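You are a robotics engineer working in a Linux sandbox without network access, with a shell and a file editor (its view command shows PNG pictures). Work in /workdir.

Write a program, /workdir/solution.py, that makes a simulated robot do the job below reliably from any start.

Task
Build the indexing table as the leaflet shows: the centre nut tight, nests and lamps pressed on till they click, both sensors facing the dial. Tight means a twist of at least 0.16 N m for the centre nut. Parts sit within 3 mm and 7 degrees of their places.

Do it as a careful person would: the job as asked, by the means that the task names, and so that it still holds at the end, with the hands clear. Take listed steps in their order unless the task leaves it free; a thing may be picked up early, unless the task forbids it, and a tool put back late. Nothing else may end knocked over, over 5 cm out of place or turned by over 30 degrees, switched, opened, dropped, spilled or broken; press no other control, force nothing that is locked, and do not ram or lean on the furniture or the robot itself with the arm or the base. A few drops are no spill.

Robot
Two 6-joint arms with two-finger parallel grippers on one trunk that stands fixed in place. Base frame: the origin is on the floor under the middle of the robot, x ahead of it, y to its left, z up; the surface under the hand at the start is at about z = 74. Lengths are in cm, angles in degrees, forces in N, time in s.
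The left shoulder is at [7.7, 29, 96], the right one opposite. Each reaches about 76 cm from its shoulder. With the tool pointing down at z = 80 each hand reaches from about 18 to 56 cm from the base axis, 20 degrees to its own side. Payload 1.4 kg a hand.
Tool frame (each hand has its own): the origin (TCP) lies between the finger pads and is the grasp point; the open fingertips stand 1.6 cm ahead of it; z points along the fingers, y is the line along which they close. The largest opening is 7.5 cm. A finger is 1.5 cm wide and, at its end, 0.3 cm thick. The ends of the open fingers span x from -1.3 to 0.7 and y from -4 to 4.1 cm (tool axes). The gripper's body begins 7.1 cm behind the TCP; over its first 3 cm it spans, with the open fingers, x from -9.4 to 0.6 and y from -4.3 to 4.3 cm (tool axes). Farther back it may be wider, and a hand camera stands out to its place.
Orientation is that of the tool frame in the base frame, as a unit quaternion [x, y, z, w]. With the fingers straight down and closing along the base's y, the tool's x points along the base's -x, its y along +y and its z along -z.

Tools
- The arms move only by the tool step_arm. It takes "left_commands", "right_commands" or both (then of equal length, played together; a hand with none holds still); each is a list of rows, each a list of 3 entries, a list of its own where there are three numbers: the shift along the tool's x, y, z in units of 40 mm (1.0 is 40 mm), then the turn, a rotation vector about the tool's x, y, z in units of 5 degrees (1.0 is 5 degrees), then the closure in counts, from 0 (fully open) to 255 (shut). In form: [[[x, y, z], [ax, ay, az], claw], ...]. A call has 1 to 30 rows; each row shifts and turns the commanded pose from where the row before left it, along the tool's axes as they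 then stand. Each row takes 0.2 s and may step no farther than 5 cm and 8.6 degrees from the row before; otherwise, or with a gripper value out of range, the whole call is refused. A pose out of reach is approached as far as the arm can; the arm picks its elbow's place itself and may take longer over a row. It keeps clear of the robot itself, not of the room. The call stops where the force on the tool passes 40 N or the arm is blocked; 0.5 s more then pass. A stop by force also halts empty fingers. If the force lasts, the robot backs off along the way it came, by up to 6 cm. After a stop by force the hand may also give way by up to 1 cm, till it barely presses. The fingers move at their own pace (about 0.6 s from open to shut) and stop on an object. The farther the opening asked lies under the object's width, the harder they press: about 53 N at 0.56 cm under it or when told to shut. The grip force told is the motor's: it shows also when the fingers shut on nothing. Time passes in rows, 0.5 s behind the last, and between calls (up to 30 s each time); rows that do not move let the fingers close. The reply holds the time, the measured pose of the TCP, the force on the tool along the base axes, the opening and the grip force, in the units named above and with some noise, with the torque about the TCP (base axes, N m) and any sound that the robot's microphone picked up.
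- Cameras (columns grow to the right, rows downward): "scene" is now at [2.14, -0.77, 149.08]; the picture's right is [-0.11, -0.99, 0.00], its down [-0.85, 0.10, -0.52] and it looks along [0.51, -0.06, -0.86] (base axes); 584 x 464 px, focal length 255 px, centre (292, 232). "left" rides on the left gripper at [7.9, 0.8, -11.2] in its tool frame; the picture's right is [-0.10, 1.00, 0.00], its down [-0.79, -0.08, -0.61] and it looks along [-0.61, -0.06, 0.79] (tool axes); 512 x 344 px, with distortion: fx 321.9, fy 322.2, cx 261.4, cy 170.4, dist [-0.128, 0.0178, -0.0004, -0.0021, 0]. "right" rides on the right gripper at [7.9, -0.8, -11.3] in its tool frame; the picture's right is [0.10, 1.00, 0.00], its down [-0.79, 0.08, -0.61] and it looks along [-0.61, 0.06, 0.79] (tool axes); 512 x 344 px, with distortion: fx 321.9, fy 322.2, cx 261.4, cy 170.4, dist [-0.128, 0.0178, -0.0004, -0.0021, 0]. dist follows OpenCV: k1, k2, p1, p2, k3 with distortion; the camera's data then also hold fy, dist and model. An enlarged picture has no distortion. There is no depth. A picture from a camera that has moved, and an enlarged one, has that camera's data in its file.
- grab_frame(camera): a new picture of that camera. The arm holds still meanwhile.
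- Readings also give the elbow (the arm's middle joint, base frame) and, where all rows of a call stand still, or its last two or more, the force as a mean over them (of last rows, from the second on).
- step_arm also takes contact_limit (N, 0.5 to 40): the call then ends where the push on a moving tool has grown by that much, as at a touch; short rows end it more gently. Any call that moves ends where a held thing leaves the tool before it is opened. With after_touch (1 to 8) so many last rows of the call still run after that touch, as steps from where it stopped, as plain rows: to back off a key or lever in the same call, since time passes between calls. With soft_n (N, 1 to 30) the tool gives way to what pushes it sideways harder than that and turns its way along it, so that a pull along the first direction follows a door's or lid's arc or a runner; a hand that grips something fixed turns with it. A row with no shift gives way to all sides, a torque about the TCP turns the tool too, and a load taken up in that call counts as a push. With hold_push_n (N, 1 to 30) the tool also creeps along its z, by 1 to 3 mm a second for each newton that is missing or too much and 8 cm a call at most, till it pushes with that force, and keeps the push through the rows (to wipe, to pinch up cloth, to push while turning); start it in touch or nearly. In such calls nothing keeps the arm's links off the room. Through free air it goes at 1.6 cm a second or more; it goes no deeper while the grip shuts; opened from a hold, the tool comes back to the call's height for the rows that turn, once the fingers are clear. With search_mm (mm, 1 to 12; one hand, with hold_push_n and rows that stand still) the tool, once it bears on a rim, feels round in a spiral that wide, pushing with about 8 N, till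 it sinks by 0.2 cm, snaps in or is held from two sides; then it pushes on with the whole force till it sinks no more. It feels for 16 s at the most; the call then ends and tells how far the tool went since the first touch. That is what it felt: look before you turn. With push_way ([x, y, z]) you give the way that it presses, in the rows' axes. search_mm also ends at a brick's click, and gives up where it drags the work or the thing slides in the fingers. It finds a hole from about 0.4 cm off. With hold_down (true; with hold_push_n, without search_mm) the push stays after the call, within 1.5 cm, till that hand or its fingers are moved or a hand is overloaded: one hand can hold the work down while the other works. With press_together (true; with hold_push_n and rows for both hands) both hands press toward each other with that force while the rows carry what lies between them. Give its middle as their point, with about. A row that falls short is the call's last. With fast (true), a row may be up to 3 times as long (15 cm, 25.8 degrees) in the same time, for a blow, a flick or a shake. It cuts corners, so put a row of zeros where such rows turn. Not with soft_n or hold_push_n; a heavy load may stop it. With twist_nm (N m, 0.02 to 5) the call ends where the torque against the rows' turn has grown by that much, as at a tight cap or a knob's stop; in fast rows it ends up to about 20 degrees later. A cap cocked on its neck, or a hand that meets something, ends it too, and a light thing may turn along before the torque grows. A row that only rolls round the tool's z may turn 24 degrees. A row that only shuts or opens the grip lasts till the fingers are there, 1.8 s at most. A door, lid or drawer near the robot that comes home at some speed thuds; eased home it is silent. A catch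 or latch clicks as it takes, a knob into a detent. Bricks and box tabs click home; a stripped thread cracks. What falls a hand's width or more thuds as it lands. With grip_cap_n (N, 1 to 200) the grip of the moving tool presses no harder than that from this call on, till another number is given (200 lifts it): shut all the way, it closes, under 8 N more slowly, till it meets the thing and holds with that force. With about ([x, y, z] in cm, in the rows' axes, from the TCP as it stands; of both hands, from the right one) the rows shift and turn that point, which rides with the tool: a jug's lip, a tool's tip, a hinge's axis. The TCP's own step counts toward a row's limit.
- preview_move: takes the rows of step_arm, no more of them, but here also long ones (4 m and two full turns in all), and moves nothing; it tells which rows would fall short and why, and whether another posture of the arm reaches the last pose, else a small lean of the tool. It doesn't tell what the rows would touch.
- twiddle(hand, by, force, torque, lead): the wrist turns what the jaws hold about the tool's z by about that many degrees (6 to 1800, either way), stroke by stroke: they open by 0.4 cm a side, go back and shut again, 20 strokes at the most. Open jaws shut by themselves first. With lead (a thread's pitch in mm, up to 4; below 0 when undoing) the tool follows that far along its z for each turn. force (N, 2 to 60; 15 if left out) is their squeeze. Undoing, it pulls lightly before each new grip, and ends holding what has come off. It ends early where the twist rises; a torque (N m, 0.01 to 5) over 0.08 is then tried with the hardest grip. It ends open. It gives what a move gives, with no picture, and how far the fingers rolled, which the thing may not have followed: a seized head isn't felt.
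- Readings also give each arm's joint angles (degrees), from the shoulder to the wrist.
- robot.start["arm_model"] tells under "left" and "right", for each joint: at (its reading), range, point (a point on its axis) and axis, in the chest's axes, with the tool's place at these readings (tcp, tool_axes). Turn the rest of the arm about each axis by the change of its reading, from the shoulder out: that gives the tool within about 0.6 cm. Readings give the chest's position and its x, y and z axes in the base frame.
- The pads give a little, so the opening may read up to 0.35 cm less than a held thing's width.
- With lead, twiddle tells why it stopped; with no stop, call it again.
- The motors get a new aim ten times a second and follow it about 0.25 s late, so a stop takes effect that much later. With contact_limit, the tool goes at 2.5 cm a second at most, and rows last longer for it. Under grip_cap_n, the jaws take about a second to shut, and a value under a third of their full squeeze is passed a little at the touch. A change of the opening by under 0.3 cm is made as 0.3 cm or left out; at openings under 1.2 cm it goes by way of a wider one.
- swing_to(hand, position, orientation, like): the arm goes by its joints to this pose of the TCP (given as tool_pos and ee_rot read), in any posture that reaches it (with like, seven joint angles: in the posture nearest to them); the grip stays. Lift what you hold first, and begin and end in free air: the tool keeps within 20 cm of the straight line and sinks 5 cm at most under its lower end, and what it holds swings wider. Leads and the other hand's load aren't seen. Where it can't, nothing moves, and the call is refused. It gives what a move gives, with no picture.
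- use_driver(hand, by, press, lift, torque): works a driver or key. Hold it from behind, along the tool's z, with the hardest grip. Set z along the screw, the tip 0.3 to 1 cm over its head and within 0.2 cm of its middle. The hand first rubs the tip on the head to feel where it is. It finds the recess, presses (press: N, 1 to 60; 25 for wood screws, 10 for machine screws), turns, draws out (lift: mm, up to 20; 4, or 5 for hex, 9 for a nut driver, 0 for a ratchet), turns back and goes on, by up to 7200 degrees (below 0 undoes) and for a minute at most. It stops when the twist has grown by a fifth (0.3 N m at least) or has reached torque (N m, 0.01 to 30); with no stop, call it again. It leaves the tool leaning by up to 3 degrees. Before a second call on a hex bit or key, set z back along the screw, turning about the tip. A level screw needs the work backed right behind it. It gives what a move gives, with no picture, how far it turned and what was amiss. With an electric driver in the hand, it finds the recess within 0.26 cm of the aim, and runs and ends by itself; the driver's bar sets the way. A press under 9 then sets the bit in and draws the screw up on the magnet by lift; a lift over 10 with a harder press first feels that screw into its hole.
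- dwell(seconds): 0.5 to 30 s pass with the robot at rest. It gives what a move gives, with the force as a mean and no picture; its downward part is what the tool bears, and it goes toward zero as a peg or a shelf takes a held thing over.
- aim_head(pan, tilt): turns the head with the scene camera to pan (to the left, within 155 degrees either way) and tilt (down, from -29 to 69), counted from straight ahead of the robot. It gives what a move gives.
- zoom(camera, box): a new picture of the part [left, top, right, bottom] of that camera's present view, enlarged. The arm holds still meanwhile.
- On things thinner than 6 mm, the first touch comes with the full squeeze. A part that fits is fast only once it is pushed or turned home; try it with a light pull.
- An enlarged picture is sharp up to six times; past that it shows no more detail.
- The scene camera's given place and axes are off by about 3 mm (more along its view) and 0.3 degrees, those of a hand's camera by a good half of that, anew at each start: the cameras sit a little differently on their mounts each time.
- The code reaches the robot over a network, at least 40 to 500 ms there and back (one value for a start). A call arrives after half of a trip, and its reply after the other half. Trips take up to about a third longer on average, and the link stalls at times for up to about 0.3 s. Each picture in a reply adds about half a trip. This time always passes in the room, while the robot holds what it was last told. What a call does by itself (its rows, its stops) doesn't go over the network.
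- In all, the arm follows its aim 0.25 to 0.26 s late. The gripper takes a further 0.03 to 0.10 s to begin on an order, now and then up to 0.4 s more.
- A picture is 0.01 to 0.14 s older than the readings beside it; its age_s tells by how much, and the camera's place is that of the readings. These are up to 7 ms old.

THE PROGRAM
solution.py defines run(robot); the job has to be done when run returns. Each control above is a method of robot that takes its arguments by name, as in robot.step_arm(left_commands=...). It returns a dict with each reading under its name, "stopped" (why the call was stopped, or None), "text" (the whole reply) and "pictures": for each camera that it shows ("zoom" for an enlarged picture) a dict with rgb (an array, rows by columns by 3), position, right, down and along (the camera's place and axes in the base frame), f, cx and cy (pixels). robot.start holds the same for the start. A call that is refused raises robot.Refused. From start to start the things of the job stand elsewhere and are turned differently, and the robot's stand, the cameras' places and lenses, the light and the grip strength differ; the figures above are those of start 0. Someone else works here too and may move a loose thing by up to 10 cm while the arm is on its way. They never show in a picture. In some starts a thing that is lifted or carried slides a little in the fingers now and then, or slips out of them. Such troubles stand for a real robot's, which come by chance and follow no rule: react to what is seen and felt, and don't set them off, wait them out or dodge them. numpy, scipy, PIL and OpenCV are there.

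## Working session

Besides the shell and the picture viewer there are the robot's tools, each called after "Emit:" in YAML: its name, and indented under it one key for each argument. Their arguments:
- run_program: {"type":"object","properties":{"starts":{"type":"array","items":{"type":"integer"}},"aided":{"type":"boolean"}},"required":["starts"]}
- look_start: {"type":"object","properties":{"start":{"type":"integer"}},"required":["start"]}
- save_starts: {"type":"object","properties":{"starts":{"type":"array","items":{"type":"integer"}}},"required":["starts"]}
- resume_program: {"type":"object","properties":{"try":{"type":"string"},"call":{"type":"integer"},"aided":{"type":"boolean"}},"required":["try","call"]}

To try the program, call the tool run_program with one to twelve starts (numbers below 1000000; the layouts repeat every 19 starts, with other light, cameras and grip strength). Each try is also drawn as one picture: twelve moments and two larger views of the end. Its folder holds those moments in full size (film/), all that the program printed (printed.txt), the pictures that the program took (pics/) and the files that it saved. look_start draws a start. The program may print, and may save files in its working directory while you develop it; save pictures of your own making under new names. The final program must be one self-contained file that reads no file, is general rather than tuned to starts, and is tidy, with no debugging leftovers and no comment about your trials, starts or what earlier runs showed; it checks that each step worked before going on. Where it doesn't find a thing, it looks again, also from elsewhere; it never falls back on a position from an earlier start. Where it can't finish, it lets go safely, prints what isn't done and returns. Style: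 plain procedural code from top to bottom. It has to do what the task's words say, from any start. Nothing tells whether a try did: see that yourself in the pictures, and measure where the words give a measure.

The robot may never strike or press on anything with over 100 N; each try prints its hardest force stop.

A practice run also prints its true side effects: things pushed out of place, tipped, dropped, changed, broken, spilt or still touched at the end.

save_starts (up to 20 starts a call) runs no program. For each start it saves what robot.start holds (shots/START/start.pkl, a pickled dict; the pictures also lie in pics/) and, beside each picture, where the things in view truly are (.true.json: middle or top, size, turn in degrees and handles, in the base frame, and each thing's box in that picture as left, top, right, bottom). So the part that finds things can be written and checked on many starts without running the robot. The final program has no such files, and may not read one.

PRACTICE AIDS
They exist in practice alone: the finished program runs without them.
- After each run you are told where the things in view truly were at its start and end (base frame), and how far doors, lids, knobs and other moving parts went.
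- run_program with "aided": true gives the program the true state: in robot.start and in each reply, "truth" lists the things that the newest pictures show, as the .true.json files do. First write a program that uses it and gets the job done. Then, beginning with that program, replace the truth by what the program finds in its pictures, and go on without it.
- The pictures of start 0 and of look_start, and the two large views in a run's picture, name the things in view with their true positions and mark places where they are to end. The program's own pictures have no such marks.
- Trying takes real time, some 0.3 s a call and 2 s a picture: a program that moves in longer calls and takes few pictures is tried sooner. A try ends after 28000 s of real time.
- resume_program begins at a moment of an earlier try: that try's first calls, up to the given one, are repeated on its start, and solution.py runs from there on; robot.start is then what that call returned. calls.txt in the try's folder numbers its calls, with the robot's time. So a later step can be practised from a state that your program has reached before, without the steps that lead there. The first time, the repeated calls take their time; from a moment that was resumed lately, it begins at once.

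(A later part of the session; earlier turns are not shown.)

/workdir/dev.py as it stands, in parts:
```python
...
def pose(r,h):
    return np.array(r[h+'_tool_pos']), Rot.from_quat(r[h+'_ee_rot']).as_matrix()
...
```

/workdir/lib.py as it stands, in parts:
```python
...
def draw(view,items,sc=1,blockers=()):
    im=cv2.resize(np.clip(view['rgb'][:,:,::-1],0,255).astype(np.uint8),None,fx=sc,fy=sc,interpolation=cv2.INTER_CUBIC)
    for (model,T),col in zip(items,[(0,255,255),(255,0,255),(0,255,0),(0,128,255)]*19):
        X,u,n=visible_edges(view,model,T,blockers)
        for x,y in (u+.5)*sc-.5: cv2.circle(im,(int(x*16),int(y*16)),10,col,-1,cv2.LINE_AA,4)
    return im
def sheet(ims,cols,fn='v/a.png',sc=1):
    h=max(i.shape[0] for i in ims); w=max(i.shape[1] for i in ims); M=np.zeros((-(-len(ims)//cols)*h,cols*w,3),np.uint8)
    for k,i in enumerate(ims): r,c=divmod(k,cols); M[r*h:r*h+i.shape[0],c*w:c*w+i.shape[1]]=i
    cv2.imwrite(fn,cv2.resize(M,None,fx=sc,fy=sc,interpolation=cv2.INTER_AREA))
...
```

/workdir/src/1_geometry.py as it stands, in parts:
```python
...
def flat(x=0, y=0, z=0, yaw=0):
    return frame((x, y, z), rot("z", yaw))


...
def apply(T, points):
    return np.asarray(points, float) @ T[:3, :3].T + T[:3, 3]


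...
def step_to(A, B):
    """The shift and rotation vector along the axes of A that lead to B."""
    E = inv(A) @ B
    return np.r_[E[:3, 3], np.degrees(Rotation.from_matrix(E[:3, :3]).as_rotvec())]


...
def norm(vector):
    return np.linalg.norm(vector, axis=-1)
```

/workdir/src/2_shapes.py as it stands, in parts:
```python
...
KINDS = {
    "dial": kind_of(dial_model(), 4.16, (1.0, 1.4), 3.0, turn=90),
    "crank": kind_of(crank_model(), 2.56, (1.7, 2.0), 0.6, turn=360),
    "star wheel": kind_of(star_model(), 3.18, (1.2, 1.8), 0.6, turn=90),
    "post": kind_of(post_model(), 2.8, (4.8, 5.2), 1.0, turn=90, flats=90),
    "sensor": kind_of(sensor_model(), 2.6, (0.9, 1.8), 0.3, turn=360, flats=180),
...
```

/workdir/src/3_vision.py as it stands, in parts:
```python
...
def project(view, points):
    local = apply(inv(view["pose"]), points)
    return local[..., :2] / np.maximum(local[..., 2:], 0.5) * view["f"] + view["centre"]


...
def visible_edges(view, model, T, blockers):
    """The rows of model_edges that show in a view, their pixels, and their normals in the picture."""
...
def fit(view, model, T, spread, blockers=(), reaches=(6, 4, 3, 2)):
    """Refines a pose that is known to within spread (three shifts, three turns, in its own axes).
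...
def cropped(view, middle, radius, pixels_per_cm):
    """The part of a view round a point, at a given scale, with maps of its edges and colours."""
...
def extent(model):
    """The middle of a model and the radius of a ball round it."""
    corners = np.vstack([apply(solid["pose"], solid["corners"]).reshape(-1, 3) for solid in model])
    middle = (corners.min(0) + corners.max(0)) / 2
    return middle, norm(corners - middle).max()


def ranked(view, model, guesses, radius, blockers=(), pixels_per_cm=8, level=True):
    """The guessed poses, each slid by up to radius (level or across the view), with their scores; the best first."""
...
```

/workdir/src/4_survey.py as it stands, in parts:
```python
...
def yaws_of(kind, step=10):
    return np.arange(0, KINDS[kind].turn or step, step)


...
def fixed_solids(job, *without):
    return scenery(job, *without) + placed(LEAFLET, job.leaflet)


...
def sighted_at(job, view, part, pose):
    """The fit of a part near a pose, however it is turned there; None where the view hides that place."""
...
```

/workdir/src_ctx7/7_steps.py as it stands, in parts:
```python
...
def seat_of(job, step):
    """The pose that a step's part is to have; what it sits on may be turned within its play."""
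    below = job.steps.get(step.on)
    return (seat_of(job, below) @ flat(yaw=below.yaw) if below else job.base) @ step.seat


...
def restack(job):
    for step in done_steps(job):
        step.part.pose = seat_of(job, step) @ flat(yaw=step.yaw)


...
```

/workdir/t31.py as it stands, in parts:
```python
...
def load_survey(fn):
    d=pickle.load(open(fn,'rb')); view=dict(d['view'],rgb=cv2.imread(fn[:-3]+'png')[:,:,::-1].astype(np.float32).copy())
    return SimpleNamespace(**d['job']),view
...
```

```bash
cd /workdir && cat src/9_job.py xf.py devhooks.py build.py rep.sh
```

```text
# ---------------------------------------------------------------- the job

def carry(job, plan, step):
    log('CARRY', plan.part.kind, '->', step.name if plan.spot is None else (plan.spot[:2, 3], round(lean_of(plan.spot))), plan.arm.hand, 'tilt', GRIP_TILTS[plan.choice[1]], 'short', GRIP_SHORTS[plan.choice[1]], 'cost', plan.cost, 'from', plan.part.pose[:3, 3], 'lean', round(lean_of(plan.part.pose)))
    for arm in job.arms.values():
        if arm is not plan.arm:
            park(job, arm)
    plan.part.failures.append(plan.choice)
    pick_up(job, plan.arm, plan.part, plan.grip)
    if plan.arm.load is not None and plan.spot is None:
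        put_on(job, plan.arm, step)
    elif plan.arm.load is not None:
        put_down(job, plan.arm, plan.spot)
    plan.part.failures.pop()


def best_plan(job, parts, step):
    """A plan that gets one of these parts on its way, or clears away a neighbour that makes this awkward."""
    plan = cheapest(plan_carry(job, part, step) for part in parts)
    part, limit = plan.part, max(AWKWARD, plan.cost - AWKWARD / 2)
    others = [other for other in loose_parts(job) if other is not part and other.moves < 3]
    others = sorted(others, key=lambda other: norm(other.pose[:2, 3] - part.pose[:2, 3]))[:5]
    groups = [[other] for other in others] + [others[:count] for count in range(2, len(others) + 1)]
    for group in groups if plan.cost > AWKWARD else ():
        if plan_carry(job, part, step, scenery(job, part, *group)).cost < limit:
            easier = cheapest(plan_carry(job, other) for other in group)
            if easier.cost < limit:
                return easier
    return plan


def shut_in(job, part):
    """Whether a part will be much more awkward to take once the steps before its own are done."""
    steps = list(job.steps.values())
    last = max(index for index, step in enumerate(steps) if step.kind == part.kind)
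    built = [SimpleNamespace(kind=step.kind, pose=seat_of(job, step)) for step in steps[:last]]
    costs = []
    for parts in (built, []):
        grounds = grounds_of(job, placed(BASE, job.base) + solids_of(parts))
        costs.append(min((grip_costs(arm, part.kind, part.pose, grounds) + askew(part.kind, 30)).min() for arm in job.arms.values()))
    return costs[0] > min(costs[1] + 1.6, AWKWARD)


def next_plan(job, step):
    """What to carry next: a part that the table would shut in, else the step's own or what blocks it."""
    for part in loose_parts(job) if not done_steps(job) else ():
        if part.moves < 2 and shut_in(job, part):
            plan = best_plan(job, [part], None)
            if np.isfinite(plan.cost):
                return plan
    parts = loose_parts(job, step.kind)
    require(parts, "it is not in sight")
    plan = best_plan(job, parts, step)
    require(np.isfinite(plan.cost), "no hand gets at it")
    return plan


def clear_hands(job):
    """After a setback: lets go of what is stuck, puts down what else is held, and frees the fingers."""
    for arm in job.arms.values():
        if arm.load is not None and holds_fast(job, arm):
            arm.load.astray = True
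            let_go(job, arm)
        spots = [] if arm.load is None else [flat(*spot) for spot in free_spots(job, arm.load)]
        spots.sort(key=lambda spot: turn_costs(job, arm, spot, turns_of(arm.load.kind), 0).min())
        for spot in spots:
            if arm.load is not None:
                with suppress(RuntimeError, job.robot.Refused):
                    put_down(job, arm, spot)
        arm.load = None
        set_gap(job, arm, arm.asked_gap or arm.gap + JAW_PLAY)


def work(job):
    """Does the steps in their order. It looks round first, after each setback and when all is built."""
    setbacks, stale = Counter(), True
    for _ in range(150):
        step = next_step(job)
        try:
            if stale:
                clear_hands(job)
                look_round(job)
            elif step:
                carry(job, next_plan(job, step), step)
            else:
                return
            stale = step is not None and next_step(job) is None
        except (RuntimeError, job.robot.Refused) as trouble:
            name = step.name if step else "last look"
            print(f"{name}: {trouble}")
            log('TROUBLE', name, trouble); shot(job, 'trouble%d' % _N[1])
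            setbacks[name], stale = setbacks[name] + 1, True
            if setbacks[name] > 6:
                return


def new_job(robot):
    steps = leaflet_steps()
    parts = [SimpleNamespace(kind=step.kind, pose=None, astray=False, clicked=False, moves=0, failures=[])
             for step in steps.values()]
    job = SimpleNamespace(robot=robot, base=None, steps=steps, parts=parts,
                          arms={hand: new_arm(hand, robot.start) for hand in SIDES},
                          wide={hand: as_view(robot.start["pictures"][hand]) for hand in SIDES})
    for arm in job.arms.values():
        stay(job, arm)
    return job


def run(robot):
    job = new_job(robot)
    work(job)
    for _ in range(2):
        with suppress(RuntimeError, robot.Refused):
            clear_hands(job)
            for arm in job.arms.values():
                park(job, arm)
    undone = [step.name for step in job.steps.values() if step.part is None]
    print("Not done: " + ", ".join(undone) if undone else "The indexing table is built.")

def run(robot):
    robot=_Robot(robot); VERBOSE[0]=False; KEEP[0]=True
    go(restore(robot,BLOB) if 'BLOB' in globals() else new_job(robot))

# ======== dev hooks
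import pickle, time, os, base64, traceback
np.set_printoptions(precision=2,suppress=True,linewidth=200)
_LOG=open('log.txt','w'); _N=[0,0,0.]; _T0=time.time()
def log(*a):
    print('[%d %.0f]'%(_N[1],_N[2]),*[round(float(x),3) if isinstance(x,(float,np.floating)) else x for x in a],file=_LOG,flush=True)
def _draw(view,items,blockers=()):
    im=np.clip(view['rgb'][:,:,::-1],0,255).astype(np.uint8).copy()
    for (model,T),col in zip(items,[(0,255,255),(255,0,255),(0,255,0),(0,128,255)]*19):
        X,u,n=visible_edges(view,model,T,blockers)
        for x,y in u: cv2.circle(im,(int(x*16),int(y*16)),9,col,-1,cv2.LINE_AA,4)
    return im
_fit=fit; KEEP=[False]
def fit(view,model,T,spread,blockers=(),reaches=(6,4,3,2)):
    f=_fit(view,model,T,spread,blockers,reaches)
    if view['rgb'].shape[1]==512:
        _N[0]+=1; os.makedirs('f',exist_ok=True)
        im=_draw(view,[(model,f['pose'])],blockers); cv2.putText(im,'%d c%d %.2f'%(_N[0],_N[1],f['share']),(4,14),0,.5,(0,0,255),1)
        cv2.imwrite('f/%03d.jpg'%_N[0],im)
        name=next((k for k,v in KINDS.items() if v.model[0]['corners'] is model[0]['corners']),'model')
        log('   fit',_N[0],name,'share %.2f n %d'%(f['share'],f['count']),step_to(T,f['pose']))
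        if KEEP[0]: pickle.dump(dict(rgb=cv2.imencode('.png',np.clip(view['rgb'],0,255).astype('uint8'))[1],view={k:view[k] for k in('f','centre','pose')},name=name,T=T,pose=f['pose'],blockers=blockers,spread=spread,model=model),open('f/%03d.pkl'%_N[0],'wb'))
    return f
class _Robot:
    def __init__(s,r): s._r=r; s.start=r.start; s.Refused=r.Refused; s.last=r.start
    def __getattr__(s,n):
        def call(**kw):
            r=getattr(s._r,n)(**kw); _N[1]+=1
            if 'time_s' in r: _N[2]=r['time_s']; s.last=r
            opts={k:v for k,v in kw.items() if not k.endswith('commands')}
            if n not in('zoom','grab_frame'):
                h=kw.get('hand') or ('left' if 'left_commands' in kw else 'right')
                extra={k:v for k,v in r.items() if k not in s.start and k not in('stopped','text','pictures','truth','stops so far') and not k.startswith('stopped') and 'allow' not in k and 'mean' not in k}
                if VERBOSE[0] or r.get('stopped') or extra: log('  ',n,h[0],len(kw.get(h+'_commands',[])),opts or '','F',r.get(h+'_wrist_force'),'gap',r.get(h+'_finger_gap'),r.get(h+'_finger_force'),r.get('stopped') or '',extra or '')
            return r
        return call
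VERBOSE=[True]
def checkpoint(job,name):
    d={k:v for k,v in vars(job).items() if k not in('robot','wide')}
    d['wide']={h:dict(v,rgb=np.zeros((344,512,0))) for h,v in job.wide.items()}
    pickle.dump((d,_N[1]),open(f'ck_{name}.pkl','wb')); log('checkpoint',name,'call',_N[1])
def restore(robot,blob):
    d,n=pickle.loads(base64.b64decode(blob)); _N[1]=n
    return SimpleNamespace(robot=robot,**d)
def shot(job,name,cam='scene',at=None,mag=5):
    p=job.robot.grab_frame(camera=cam)['pictures'][cam]
    if at is not None:
        v=as_view(p); size=np.array(p['rgb'].shape[1::-1]); c=np.clip(project(v,at),size/mag/2,size-size/mag/2)
        p=job.robot.zoom(camera=cam,box=np.r_[c-size/mag/2,c+size/mag/2].tolist())['pictures']['zoom']
    cv2.imwrite(f's_{name}.jpg',p['rgb'][:,:,::-1]); return p

def keep_survey(job,view):
    im=_draw(view,[(KINDS[p.kind].model,p.pose) for p in job.parts if p.pose is not None]); cv2.imwrite('survey%d.jpg'%_N[1],im)
    cv2.imwrite('survey%d.png'%_N[1],np.clip(view['rgb'][:,:,::-1],0,255).astype('uint8'))
    pickle.dump(dict(view={k:view[k] for k in('f','centre','pose')},job={k:v for k,v in vars(job).items() if k not in('robot','wide')}),open('survey%d.pkl'%_N[1],'wb'))
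_next_plan=next_plan; _CK=set()
def next_plan(job,step):
    if step.name not in _CK: _CK.add(step.name); checkpoint(job,step.name.replace(' ','_'))
    return _next_plan(job,step)
def go(job):
    try:
        work(job)
        if next_step(job): log('FAILED',next_step(job).name)
        checkpoint(job,'end')
        clear_hands(job)
        for arm in job.arms.values(): park(job,arm)
        shot(job,'end',at=apply(job.base,(1.5,-2,3)),mag=4)
    except Exception: log('CRASH',traceback.format_exc())
    log('END',len(done_steps(job)),'real',time.time()-_T0)

# usage: build.py [exp.py [checkpoint.pkl]]  -> solution.py   (no args: clean build, log(...) lines stripped)
import sys,glob,base64,re
s=''.join(open(f).read() for f in sorted(glob.glob('/workdir/src/[1-9]_*.py')))
if len(sys.argv)>1:
    s+=open('/workdir/devhooks.py').read()
    if len(sys.argv)>2: s+='BLOB=%r\n'%base64.b64encode(open(sys.argv[2],'rb').read())
    s+=open(sys.argv[1]).read()
else: s=re.sub(r'(?m)^ *log\(.*\n','',s)
open('/workdir/solution.py','w').write(s.rstrip('\n')+'\n'); compile(s,'solution','exec')
#!/bin/bash
# rep.sh <run> : short report
for d in $(ls -d runs/$1_start* | sort -t t -k3 -n); do echo "== $(basename $d) $(grep -h END $d/log.txt | cut -c1-40)"; grep -hE "DROP|REPLAN|TROUBLE|FAILED|CRASH|SLID|SURVEY \[\(|lean [1-9]|, 90\)|short 0.[1-9]|short 1" $d/log.txt | sed 's/array//g; s/  */ /g' | cut -c1-${2:-150} | head -${3:-14}; done
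```

```bash
cd /workdir && cat lib.py t31.py t32.py t29.py | head -120; ls runs/033_start2 | grep -v ck_ | head -40; grep -hE "still|SURVEY|TROUBLE" runs/033_start*/log.txt | grep -E "still" | awk '{print $4,$5,$6}' | sort | awk '{k=$1" "$2; a[k]=a[k]" "$3} END{for(k in a) print k,a[k]}'
```

```text
import glob,pickle,time,os
for f in sorted(glob.glob('/workdir/src/[1-9]_*.py')): exec(compile(open(f).read(),f,'exec'))
np.set_printoptions(precision=2,suppress=True,linewidth=170)
def draw(view,items,sc=1,blockers=()):
    im=cv2.resize(np.clip(view['rgb'][:,:,::-1],0,255).astype(np.uint8),None,fx=sc,fy=sc,interpolation=cv2.INTER_CUBIC)
    for (model,T),col in zip(items,[(0,255,255),(255,0,255),(0,255,0),(0,128,255)]*19):
        X,u,n=visible_edges(view,model,T,blockers)
        for x,y in (u+.5)*sc-.5: cv2.circle(im,(int(x*16),int(y*16)),10,col,-1,cv2.LINE_AA,4)
    return im
def sheet(ims,cols,fn='v/a.png',sc=1):
    h=max(i.shape[0] for i in ims); w=max(i.shape[1] for i in ims); M=np.zeros((-(-len(ims)//cols)*h,cols*w,3),np.uint8)
    for k,i in enumerate(ims): r,c=divmod(k,cols); M[r*h:r*h+i.shape[0],c*w:c*w+i.shape[1]]=i
    cv2.imwrite(fn,cv2.resize(M,None,fx=sc,fy=sc,interpolation=cv2.INTER_AREA))
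def log(*a): pass
# stray search on saved surveys: t31.py file.pkl:kind ...
from lib import *
import lib,sys
def load_survey(fn):
    d=pickle.load(open(fn,'rb')); view=dict(d['view'],rgb=cv2.imread(fn[:-3]+'png')[:,:,::-1].astype(np.float32).copy())
    return SimpleNamespace(**d['job']),view
if __name__=='__main__':
    ims=[]
    for a in sys.argv[1:]:
        fn,kind=a.split(':'); job,view=load_survey(fn)
        for p in job.parts:
            if p.kind==kind and p.astray: p.pose=None
        t0=time.time(); front=[]
        if view['rgb'].shape[1]==512:
            arm=min(job.arms.values(),key=lambda a:norm(camera_pose(a)[:3,3]-view['pose'][:3,3])); front=in_the_way(arm)
        blockers,ground=fixed_solids(job)+front,cv2.erode(height_map(job,scenery(job)),np.ones((5,5)))
        F=sorted([locate_astray(view,kind,s,blockers,ground) for s in places_to_try(job,view,kind,blockers,True)],key=lambda f:-f['score'])
        print(a,'%.0fs'%(time.time()-t0),len(F),[(round(f['score'],2),f.get('count'),f['pose'][:3,3].round(1).tolist(),round(lean_of(f['pose']))) for f in F[:4] if 'pose' in f])
        im=draw(view,[(KINDS[kind].model,f['pose']) for f in F[:1]],blockers=blockers)
        if im.shape[1]>512:
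            u=project(view,F[0]['pose'][:3,3]).astype(int); im=cv2.resize(im[max(0,u[1]-86):u[1]+86,max(0,u[0]-128):u[0]+128],None,fx=2,fy=2,interpolation=cv2.INTER_CUBIC)
        ims.append(im)
    sheet(ims,3,sc=.8)
from lib import *
import sys
def load_ck(fn):
    d,n=pickle.load(open(fn,'rb')); job=SimpleNamespace(**d)
    for p in job.parts: p.__dict__.setdefault('moves',0)
    return job
if __name__=='__main__':
    job=load_ck('runs/032_start2/ck_far_post.pkl'); st=next_step(job); print(st.name,seat_of(job,st)[:3,3],yaw_of(job.base))
    part=loose_parts(job,'post')[0]; G=grounds_of(job,scenery(job,part)); g=grips_of('post')
    for h,arm in job.arms.items():
        for r in range(len(GRIP_TILTS)):
            if GRIP_SHORTS[r] or not 20<=GRIP_TILTS[r]<=50: continue
            for col in (18,36,54):
                P=(seat_of(job,st)@g[r,col])[None]
                s0,s1=wanted_angles(arm,P)[1][0],wanted_angles(arm,raised(P,4.5))[1][0]
                if s0<51.5: print(h,GRIP_TILTS[r],GRIP_HEIGHTS[r],BEARINGS[col],'stretch %.1f %.1f'%(s0,s1),'body',[round(float(headroom(x,P,BODY_POINTS)[0]),2) for x in G],wanted_angles(arm,P)[0][0].round(0))
from lib import *
import re,random
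def load(fn):
    d=pickle.load(open(fn,'rb')); d['view']=dict(d['view'],rgb=cv2.imdecode(d['rgb'],1).astype(np.float32)); return d
if __name__=='__main__':
  fs=[]
  for d in glob.glob('runs/032_start*'):
    L=[l for l in open(d+'/log.txt')]
    ids=[int(L[i-1].split()[3]) for i,l in enumerate(L) if 'look nut' in l and 'fit' in L[i-1]]
    fs+=[f'{d}/f/{i:03d}.pkl' for i in ids[1:3]+ids[4::6][:3]]
  D=[load(f) for f in fs]; print(len(D))
  def mk(dia,z0,z1,dc=1.75,slop=.04): return [cylinder(dc,0,z0,'black',lines='fs'),cylinder(dia,z0,z1,'black',slop=slop),hole(.88,z1,slop=.05)]
  for dia in (2.96,3.0):
    for z0 in (.4,.45,.5,.55):
        R=[fit(d['view'],mk(dia,z0,1.6),d['pose'],(.3,.3,.3,.3,.3,.01),d['blockers'],(8,5,3,2)) for d in D]
        along=[(r['pose'][:3,3]-d['pose'][:3,3])@(d['pose'][:3,3]-d['view']['pose'][:3,3])/norm(d['pose'][:3,3]-d['view']['pose'][:3,3]) for r,d in zip(R,D)]
        z=[r['pose'][2,3]-BENCH_Z for r in R if r['pose'][2,3]<76]
        print(dia,z0,'share %.3f min %.2f'%(np.mean([r['share'] for r in R]),min(r['share'] for r in R)),'along %.2f'%np.median(along),'z on bench %.2f'%np.median(z))
calls.txt
f
film
film.png
log.txt
pics
printed.txt
s_end.jpg
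s_trouble1021.jpg
s_trouble1184.jpg
s_trouble1218.jpg
s_trouble1252.jpg
s_trouble898.jpg
s_trouble932.jpg
s_trouble963.jpg
s_trouble987.jpg
solution.py
survey1000.jpg
survey1000.pkl
survey1000.png
survey1002.jpg
survey1002.pkl
survey1002.png
survey1004.jpg
survey1004.pkl
survey1004.png
survey1006.jpg
survey1006.pkl
survey1006.png
survey1008.jpg
survey1008.pkl
survey1008.png
survey1011.jpg
survey1011.pkl
survey1011.png
survey1013.jpg
survey1013.pkl
survey1013.png
survey1015.jpg
survey1015.pkl
green workpiece  0.084 0.114 0.149 0.152 0.152 0.155 0.16 0.175 0.7 0.7 0.703 0.714 0.785 0.823 0.848 0.849 0.849 0.849 0.857 0.859 0.862 0.898 0.901 0.933 0.941 0.947 0.951 0.953 0.97 0.971
far sensor  0.813 0.834 0.834 0.834 0.834 0.835 0.835 0.835 0.836 0.856 0.858 0.863 0.866 0.869 0.874 0.892 0.892 0.897 0.901 0.916 0.934 0.935 0.937 0.943 0.95 0.95 0.951 0.987
blue workpiece  0.545 0.552 0.555 0.573 0.576 0.576 0.577 0.577 0.578 0.578 0.581 0.582 0.582 0.582 0.585 0.592 0.592 0.592 0.593 0.593 0.593 0.594 0.594 0.594 0.594 0.594 0.601 0.603 0.605 0.606
left post  -0.255 -0.259 -0.388 0.339 0.752 0.765 0.77 0.777 0.781 0.784
far post  None
left sensor  -0.109 -0.191 -0.27 0.569 0.831 0.836 0.847 0.853 0.928
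yellow workpiece  0.638 0.645 0.646 0.652 0.652 0.654 0.656 0.656 0.657 0.657 0.657 0.657 0.66 0.66 0.66 0.661 0.661 0.661 0.661 0.662 0.663 0.666 0.667 0.667 0.667 0.668 0.669 0.679 0.68 0.68
red workpiece  0.571 0.571 0.597 0.6 0.601 0.601 0.602 0.602 0.602 0.603 0.603 0.605 0.605 0.61 0.612 0.613 0.614 0.614 0.614 0.615 0.615 0.615 0.616 0.616 0.616 0.617 0.621 0.625 0.627 0.628
```

```bash
cd /workdir && cat > t34.py <<'E'
from lib import *
from t31 import load_survey
ims=[]
for fn in ['runs/033_start2/survey911.pkl','runs/033_start47/survey1048.pkl']:
    job,view=load_survey(fn)
    it=[]
    for st in job.steps.values():
        if st.kind in('post','sensor') or 'green work' in st.name:
            P=seat_of(job,st)@flat(yaw=st.yaw); it.append((KINDS[st.kind].model,P))
    u=project(view,apply(job.base,(2,2,5))).astype(int)
    for items in ([],it):
        im=draw(view,items,3)
        ims.append(im[3*(u[1]-110):3*(u[1]+90),3*(u[0]-140):3*(u[0]+100)])
sheet(ims,2)
E
python3 t34.py; grep -E "TROUBLE|still|SURVEY|CARRY" runs/033_start2/log.txt | sed -n 20,50p | cut -c1-170
```

```text
[770 1293] CARRY post -> left post left tilt 25.0 short 0.0 cost 0.693 from [54.89 12.84 74.  ] lean 0
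[802 1346] CARRY sensor -> (array([36.,  0.]), 0) left tilt 0.0 short 0.0 cost 5.088 from [36.35 39.44 74.  ] lean 0
[820 1382] CARRY sensor -> far sensor right tilt 40.0 short 0.0 cost 3.588 from [36.08  0.02 74.  ] lean 0
[849 1445] CARRY sensor -> (array([46., 30.]), 0) left tilt 50.0 short 0.0 cost 9.14 from [68.66  3.13 74.  ] lean 0
[870 1488] CARRY sensor -> left sensor left tilt 25.0 short 0.0 cost 1.499 from [46.13 30.   74.  ] lean 0
[894 1527] CARRY green lamp -> green lamp right tilt 25.0 short 0.0 cost 0.763 from [ 55.49 -37.81  74.  ] lean 0
[898 1540] TROUBLE green lamp it isn't where it was
[911 1547]   still left sensor -0.109
[911 1547]   still far sensor 0.935
[911 1547]   still left post -0.388
[911 1547]   still red workpiece 0.614
[911 1547]   still yellow workpiece 0.66
[911 1547]   still green workpiece 0.848
[911 1547]   still blue workpiece 0.578
[911 1547] SURVEY [('post', None, True), ('sensor', None, False), ('green lamp', array([ 57.  , -31.41,  74.  ]), False)]
[929 1654] CARRY post -> (array([46. , 26.4]), 90) left tilt 110.0 short 0.0 cost 12.353 from [43.32  9.05 78.09] lean 90
[932 1668] TROUBLE left post it isn't where it was
[945 1676]   still far sensor 0.95
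[945 1676]   still red workpiece 0.615
[945 1676]   still yellow workpiece 0.661
[945 1676]   still green workpiece 0.849
[945 1676]   still blue workpiece 0.577
[945 1676] SURVEY [('post', None, True), ('sensor', None, False)]
[963 1850] TROUBLE left post no hand gets at it
[975 1874]   still far sensor 0.934
[975 1874]   still red workpiece 0.615
[975 1874]   still yellow workpiece 0.661
[975 1874]   still green workpiece 0.849
[975 1874]   still blue workpiece 0.576
[975 1874] SURVEY [('post', None, True), ('sensor', None, False)]
[984 1956] CARRY post -> (array([ 38. , -57.6]), 90) right tilt -80.0 short 0.0 cost 13.199 from [43.23  9.14 78.1 ] lean 90
```

View /workdir/v/a.png

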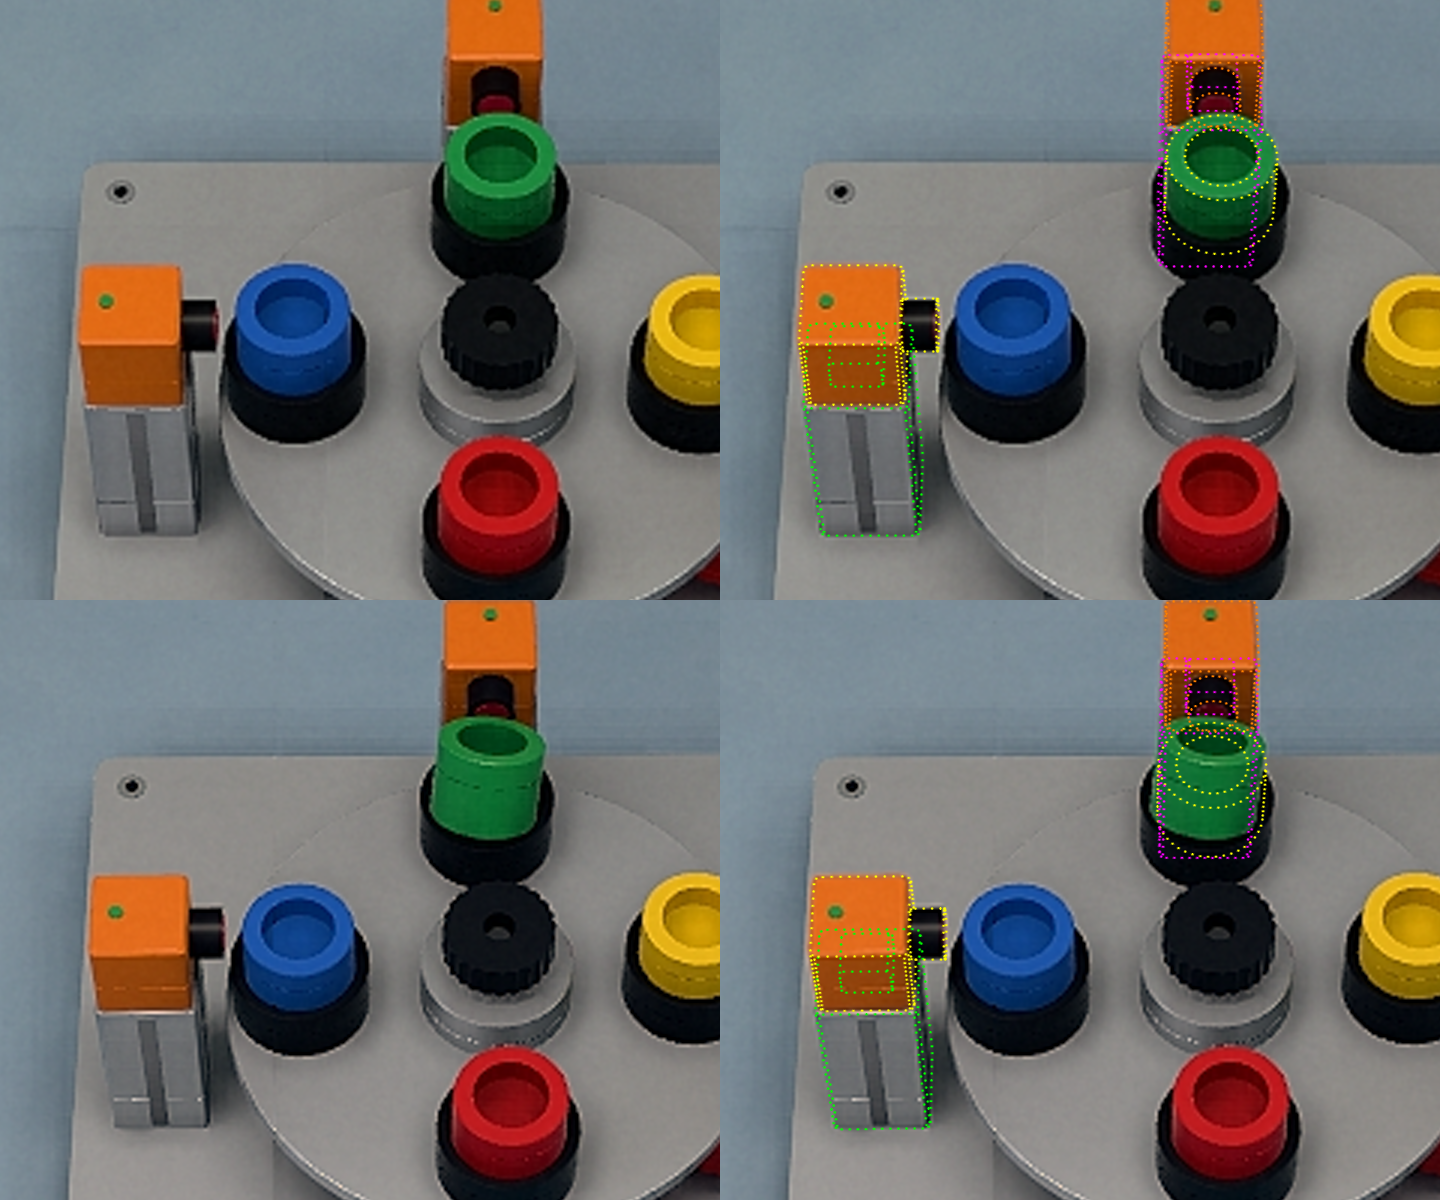

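```bash
cd /workdir && cat > t34.py <<'E'
from lib import *
from t31 import load_survey
ims=[]
for fn in ['runs/033_start2/survey911.pkl','runs/033_start47/survey1048.pkl']:
    job,view=load_survey(fn)
    for nm in('left post','left sensor'):
        st=job.steps[nm]; st.part=[p for p in job.parts if p.kind==st.kind and (p.pose is None or p.astray)][0]; st.part.astray=False
    restack(job)
    for nm in('left sensor','left post'):
        st=job.steps[nm]; part=st.part; pose=part.pose; model=KINDS[part.kind].model
        bl=fixed_solids(job,part)
        R=ranked(view,model,[pose@flat(yaw=y) for y in yaws_of(part.kind)],0.6,bl)
        print(nm,[(step_to(pose,T).round(1).tolist(),round(s,2)) for T,s in R[:3]])
        print('  own',ranked(view,model,[pose],0.6,bl)[0][1], fit(view,model,pose,(0.5, 0.5, 0.03, 0.1, 0.1, 8),bl)['share'])
        f=sighted_at(job,view,part,pose); print('  ',f['score'],f['share'],f['count'],step_to(pose,f['pose']))
    print([ (p.kind,p.pose[:3,3]) for p in job.parts if p.pose is not None and p.kind in('post','sensor')])
E
python3 t34.py; grep -E "SEATED (left|far)|HOME (left|far)" runs/033_start{2,47,19}/log.txt | cut -c1-170
```

```text
left sensor [([0.4, 0.0, 0.0, 0.0, 0.0, -20.0], 0.62), ([0.4, 0.0, 0.0, 0.0, 0.0, 70.0], 0.61), ([0.4, 0.0, 0.0, -0.0, -0.0, -110.0], 0.6)]
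  own 0.5928152203559875 0.9726027397260274
   -0.12348094069405102 0.5099337748344371 151 [  0.19  -0.08  -0.     0.    -0.   -16.12]
left post [([0.2, -0.0, 0.0, 0.0, 0.0, 50.0], 0.64), ([0.2, 0.4, 0.0, 0.0, 0.0, 40.0], 0.57), ([0.1, 0.3, 0.0, 0.0, 0.0, 60.0], 0.57)]
  own 0.5237433314323425 0.9615384615384616
runs/033_start2/log.txt:[765 1290]   HOME far post 1 [ 0.1   0.09 -0.2   0.16 -0.32 -0.11]
runs/033_start2/log.txt:[770 1293]   SEATED far post [ 0.  0.  0. -0. -0. -0.] 0.0 0
runs/033_start2/log.txt:[797 1342]   HOME left post 0 [ 0.02 -0.01 -0.06  0.29  0.07 -0.04]
runs/033_start2/log.txt:[802 1346]   SEATED left post [-0.01 -0.01  0.01 -0.04  0.26 -0.03] 0.768 142
runs/033_start2/log.txt:[844 1441]   HOME far sensor 1 [ 0.13 -0.07 -0.19 -0.09 -0.41  0.05]
runs/033_start2/log.txt:[849 1445]   SEATED far sensor [-0.04 -0.   -0.02 -0.02  0.21  0.06] 0.835 97
runs/033_start2/log.txt:[889 1523]   HOME left sensor 0 [ 0.01 -0.09 -0.1  -0.04  0.05  0.14]
runs/033_start2/log.txt:[894 1527]   SEATED left sensor [ 0.04 -0.02 -0.03 -0.12  0.02 -0.1 ] 0.762 105
runs/033_start47/log.txt:[835 1314]   HOME far post 1 [-0.15 -0.11 -0.42 -0.05  0.4  -0.1 ]
runs/033_start47/log.txt:[840 1318]   SEATED far post [-0.01  0.03 -0.07 -0.19 -0.29 -0.04] 0.98 49
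runs/033_start47/log.txt:[899 1432]   HOME left post 1 [-0.03  0.03 -0.01  0.19 -0.1   0.2 ]
runs/033_start47/log.txt:[904 1435]   SEATED left post [ 0.01  0.01 -0.01 -0.04  0.52  0.3 ] 0.845 142
runs/033_start47/log.txt:[927 1479]   HOME far sensor 0 [ 0.06  0.1   0.12  0.11 -0.08 -0.15]
runs/033_start47/log.txt:[932 1483]   SEATED far sensor [-0.06 -0.02 -0.09  0.08  0.56  0.3 ] 0.939 98
runs/033_start47/log.txt:[980 1559]   HOME left sensor 0 [ 0.05 -0.07 -0.05  0.01  0.11  0.02]
runs/033_start47/log.txt:[985 1562]   SEATED left sensor [ 0.01  0.   -0.01  0.02 -0.04 -0.04] 0.776 107
runs/033_start47/log.txt:[1191 2200]   HOME left post 0 [ 0.06  0.01 -0.06  0.09 -0.02 -0.02]
runs/033_start47/log.txt:[1196 2204]   SEATED left post [ 0.01  0.08 -0.03 -0.47  0.05 -0.08] 0.897 145
runs/033_start47/log.txt:[1218 2238]   HOME left sensor 0 [-0.05 -0.05  0.02  0.02 -0.09 -0.03]
runs/033_start47/log.txt:[1223 2242]   SEATED left sensor [ 0.01 -0.   -0.01 -0.05 -0.03  0.06] 0.785 107
runs/033_start19/log.txt:[675 1183]   HOME far post 1 [-0.15  0.11  0.2   0.15  0.23 -0.03]
runs/033_start19/log.txt:[680 1187]   SEATED far post [ 0.01 -0.02 -0.07  0.04 -0.02  0.31] 0.897 29
runs/033_start19/log.txt:[729 1281]   HOME left post 0 [-0.02 -0.01 -0.11  0.19  0.25 -0.01]
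runs/033_start19/log.txt:[734 1285]   SEATED left post [ 0.05 -0.01 -0.14 -0.15  0.34  0.18] 0.929 141
runs/033_start19/log.txt:[752 1324]   HOME far sensor 0 [ 0.01  0.01 -0.04 -0.07 -0.01  0.02]
runs/033_start19/log.txt:[757 1328]   SEATED far sensor [ 0.   -0.01 -0.01 -0.04  0.46  0.36] 0.846 104
runs/033_start19/log.txt:[774 1360]   HOME left sensor 0 [-0.03 -0.05  0.   -0.   -0.15  0.16]
runs/033_start19/log.txt:[779 1364]   SEATED left sensor [ 0.01 -0.01 -0.   -0.   -0.28 -0.02] 0.817 109Traceback (most recent call last):
  File "/workdir/t34.py", line 15, in <module>
    f=sighted_at(job,view,part,pose); print('  ',f['score'],f['share'],f['count'],step_to(pose,f['pose']))
                                                 ~^^^^^^^^^
TypeError: 'NoneType' object is not subscriptable
```

```bash
cd /workdir && cat > t34.py <<'E'
from lib import *
from t31 import load_survey
ims=[]
for fn in ['runs/033_start2/survey911.pkl']:
    job,view=load_survey(fn)
    for nm in('left post','left sensor'):
        st=job.steps[nm]; st.part=[p for p in job.parts if p.kind==st.kind and (p.pose is None or p.astray)][0]; st.part.astray=False
    restack(job)
    for nm in('left sensor','far sensor'):
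        st=job.steps[nm]; part=st.part; pose=part.pose; model=KINDS[part.kind].model
        bl=fixed_solids(job,part)
        R=ranked(view,model,[pose@flat(yaw=y) for y in yaws_of(part.kind)],0.6,bl)
        middle,size=extent(model); crop=cropped(view,pose[:3,3],norm(middle)+size+.6,8)
        print([round(s,2) for T,s in R])
        ims+=[draw(crop,[(model,pose)],4,bl),draw(crop,[(model,R[0][0])],4,bl)]
        m=crop['maps']; ims.append(cv2.resize((np.dstack([m[0],m[4],m[2]+m[6]])*255).clip(0,255).astype('uint8'),None,fx=4,fy=4))
        print(len(visible_edges(crop,model,pose,bl)[0]),len(visible_edges(crop,model,R[0][0],bl)[0]))
sheet(ims,3)
E
python3 t34.py
```

```text
[0.62, 0.61, 0.6, 0.6, 0.59, 0.59, 0.57, 0.57, 0.56, 0.56, 0.55, 0.55, 0.55, 0.55, 0.54, 0.54, 0.54, 0.53, 0.5, 0.49, 0.49, 0.49, 0.49, 0.48, 0.48, 0.46, 0.44, 0.42, 0.42, 0.41, 0.39, 0.35, 0.34, 0.34, 0.34, 0.3]
146 151
[1.07, 0.91, 0.9, 0.87, 0.86, 0.85, 0.79, 0.76, 0.75, 0.71, 0.7, 0.67, 0.67, 0.64, 0.58, 0.58, 0.57, 0.56, 0.55, 0.54, 0.54, 0.53, 0.52, 0.52, 0.52, 0.51, 0.49, 0.49, 0.49, 0.49, 0.48, 0.48, 0.48, 0.47, 0.46, 0.46]
139 139
```

View /workdir/v/a.png

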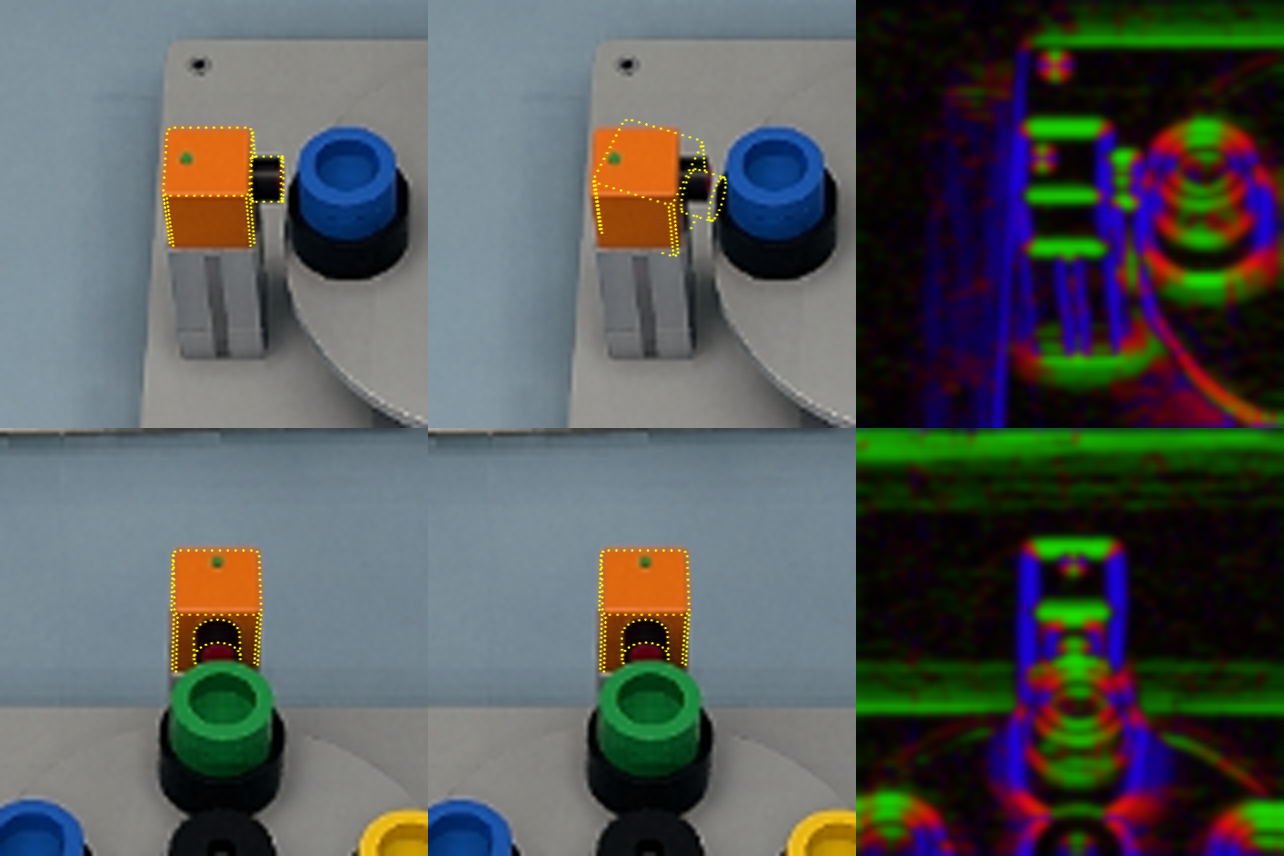

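```bash
cd /workdir && awk -F'[][ ]' '$2>=927 && $2<=1050' runs/033_start47/log.txt | grep -vE "  fit " | cut -c1-200 | head -70; ls runs/033_start47/film; sed -n 930,934p runs/033_start47/calls.txt | cut -c1-200
```

```text
[927 1479]   sink -0.2 [ 0.06  0.1   0.12  0.11 -0.08 -0.15]
[927 1479]   HOME far sensor 0 [ 0.06  0.1   0.12  0.11 -0.08 -0.15]
[931 1483]   carrier far post [-0.01  0.02 -0.01 -0.02  0.01 -0.22] 0.952 104 yaw -0.37
[932 1483]   SEATED far sensor [-0.06 -0.02 -0.09  0.08  0.56  0.3 ] 0.939 98
[932 1483] checkpoint left_sensor call 932
[932 1483] CARRY sensor -> (array([38., 54.]), 0) left tilt 52.5 short 0.3 cost 10.767 from [68.19  0.44 74.  ] lean 0
[935 1491]   look sensor 0.948 0.895 [-0.14  0.1  -0.3   0.07 -0.13 -0.26]
[937 1493]   look sensor 0.942 0.872 [-0.04  0.01 -0.35  0.11 -0.1  -0.05]
[952 1508]   look sensor 0.928 0.841 [ 0.02  0.01 -0.27  0.15  0.13 -0.28]
[952 1508]   grip miss [ 0.22  0.04 -0.15]
[953 1509]   gap 2.47
[953 1509]   turn cost 1.645
[955 1515]   hold [ 0.03  0.01  0.06 -0.01  0.06 -0.  ] 0.742 loose [-0.18 -0.01  0.11  0.02  1.56  0.  ] 0.764 
[956 1518]   sink 0.0 [ 0.06  0.12  0.19  0.07 -0.21 -0.09]
[957 1520]   sink -0.81 [-0.11  0.31  0.13  0.27  0.38 -0.39]
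[960 1523] CARRY sensor -> left sensor left tilt 15.0 short 0.0 cost 0.835 from [38.21 54.25 74.  ] lean 0
[964 1533]   look sensor 1.069 0.758 [-0.14 -0.04 -0.01 -0.12  0.18  0.76]
[966 1535]   look sensor 1.032 0.807 [ 0.02  0.01 -0.04 -0.18  0.33 -0.42]
[972 1540]   look sensor 1.029 0.769 [ 0.    0.05  0.03 -0.13  0.46 -0.48]
[972 1540]   grip miss [-0.04 -0.06 -0.17]
[973 1542]   gap 2.52
[973 1542]   turn cost 0.72
[976 1550]   hold [-0.    0.03  0.01  0.01  0.06 -0.  ] 0.722 loose [-0.06  0.03  0.06  0.    0.22  0.  ] 0.763 
[977 1550]   carrier left post [-0.01  0.   -0.   -0.   -0.01  0.11] 0.857 105 yaw 0.408
[978 1554]   hover 0 [ 0.04 -0.02  1.77  0.17  0.12  0.06]
[979 1557]   sink 0.4 [-0.   -0.1   0.08 -0.23  0.34  0.03]
[980 1559]   sink -0.2 [ 0.05 -0.07 -0.05  0.01  0.11  0.02]
[980 1559]   HOME left sensor 0 [ 0.05 -0.07 -0.05  0.01  0.11  0.02]
[984 1562]   carrier left post [ 0.01  0.   -0.   -0.03  0.01 -0.06] 0.859 206 yaw 0.352
[985 1562]   SEATED left sensor [ 0.01  0.   -0.01  0.02 -0.04 -0.04] 0.776 107
[985 1562] checkpoint green_lamp call 985
[985 1562] CARRY green lamp -> green lamp right tilt 0.0 short 0.0 cost 0.0 from [32.4  -4.25 74.  ] lean 0
[990 1577]   look green lamp 0.97 0.899 [ 0.23  0.22  0.16  0.15 -0.    0.  ]
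[992 1579]   look green lamp 0.973 0.881 [0.   0.01 0.09 0.29 0.01 0.  ]
[998 1584]   look green lamp 0.943 0.925 [ 0.03  0.1   0.11  0.37 -0.06 -0.  ]
[998 1584]   grip miss [ 0.06 -0.08 -0.07]
[999 1586]   gap 3.24
[999 1586]   turn cost 0.0
[1003 1599]   hold [-0.    0.06 -0.02  0.01 -0.08  0.  ] 0.959 loose [-0.07  0.01 -0.01  1.07  0.33 -0.  ] 0.934 
[1005 1603]   hover 0 [ 0.13  0.15  1.01  0.31 -0.43  0.16]
[1006 1605]   sink 0.1 [-0.12  0.11  0.37  0.22  0.2  -0.04]
[1007 1608]    step_arm r 13  F [1.7, 0.8, 14.7] gap 3.24 53.9  {'heard': 'snap'}
[1007 1608]   press 18 True [1.7, 0.8, 14.7]
[1008 1609]   click True right
[1008 1609]   HOME green lamp 0 [-0.06  0.15 -0.06  0.22  0.25 -0.03]
[1013 1612]   SEATED green lamp [-0.06 -0.01 -0.13 -0.62 -0.05  0.  ] 0.942 137
[1013 1612] checkpoint red_lamp call 1013
[1013 1612] CARRY red lamp -> red lamp right tilt 0.0 short 0.0 cost 0.074 from [ 50.83 -25.34  74.  ] lean 0
[1016 1618]   look red lamp 1.166 0.976 [-0.25 -0.24 -0.21 -0.17 -0.04  0.  ]
[1018 1620]   look red lamp 1.152 0.989 [ 0.06  0.05 -0.32 -0.32 -0.1  -0.  ]
[1022 1623]   look red lamp 1.155 0.977 [ 0.07  0.07 -0.36 -0.44 -0.16  0.  ]
[1022 1623]   grip miss [-0.01 -0.04  0.08]
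[1023 1624]   gap 3.24
[1023 1624]   turn cost 0.077
[1026 1634]   hold [-0.05  0.05 -0.01  0.02  0.02 -0.  ] 0.949 loose [-0.04  0.08  0.09 -0.82 -1.47  0.  ] 0.983 
[1028 1639]   hover 0 [ 0.03  0.08  1.12  0.32 -0.2  -0.12]
[1029 1641]   sink 0.15 [ 0.07 -0.01  0.38 -0.15 -0.12 -0.01]
[1030 1644]    step_arm r 12  F [1.1, 0.1, 13.1] gap 3.24 53.8  {'heard': 'snap'}
[1030 1644]   press 18 True [1.1, 0.1, 13.1]
[1031 1645]   click True right
[1031 1645]   HOME red lamp 0 [ 0.15  0.06 -0.09  0.03 -0.3   0.07]
[1036 1648]   SEATED red lamp [ 0.04 -0.04  0.08 -0.03 -0.05  0.  ] 1.0 68
[1048 1656]   still left sensor -0.27
[1048 1656]   still far sensor 0.834
[1048 1656]   still left post -0.259
[1048 1656]   still red workpiece 0.601
[1048 1656]   still yellow workpiece 0.646
[1048 1656]   still green workpiece 0.16
[1048 1656]   still blue workpiece 0.594
[1048 1656]   missing ['post', 'sensor']
00_0s.png
01_97s.png
02_188s.png
03_372s.png
04_707s.png
05_972s.png
06_1278s.png
07_1576s.png
08_1920s.png
09_2249s.png
10_2338s.png
11_2464s.png
930 1482.8 s step_arm
931 1482.8 s zoom
932 1483.1 s zoom
933 1490.3 s step_arm
934 1491.1 s swing_to
```

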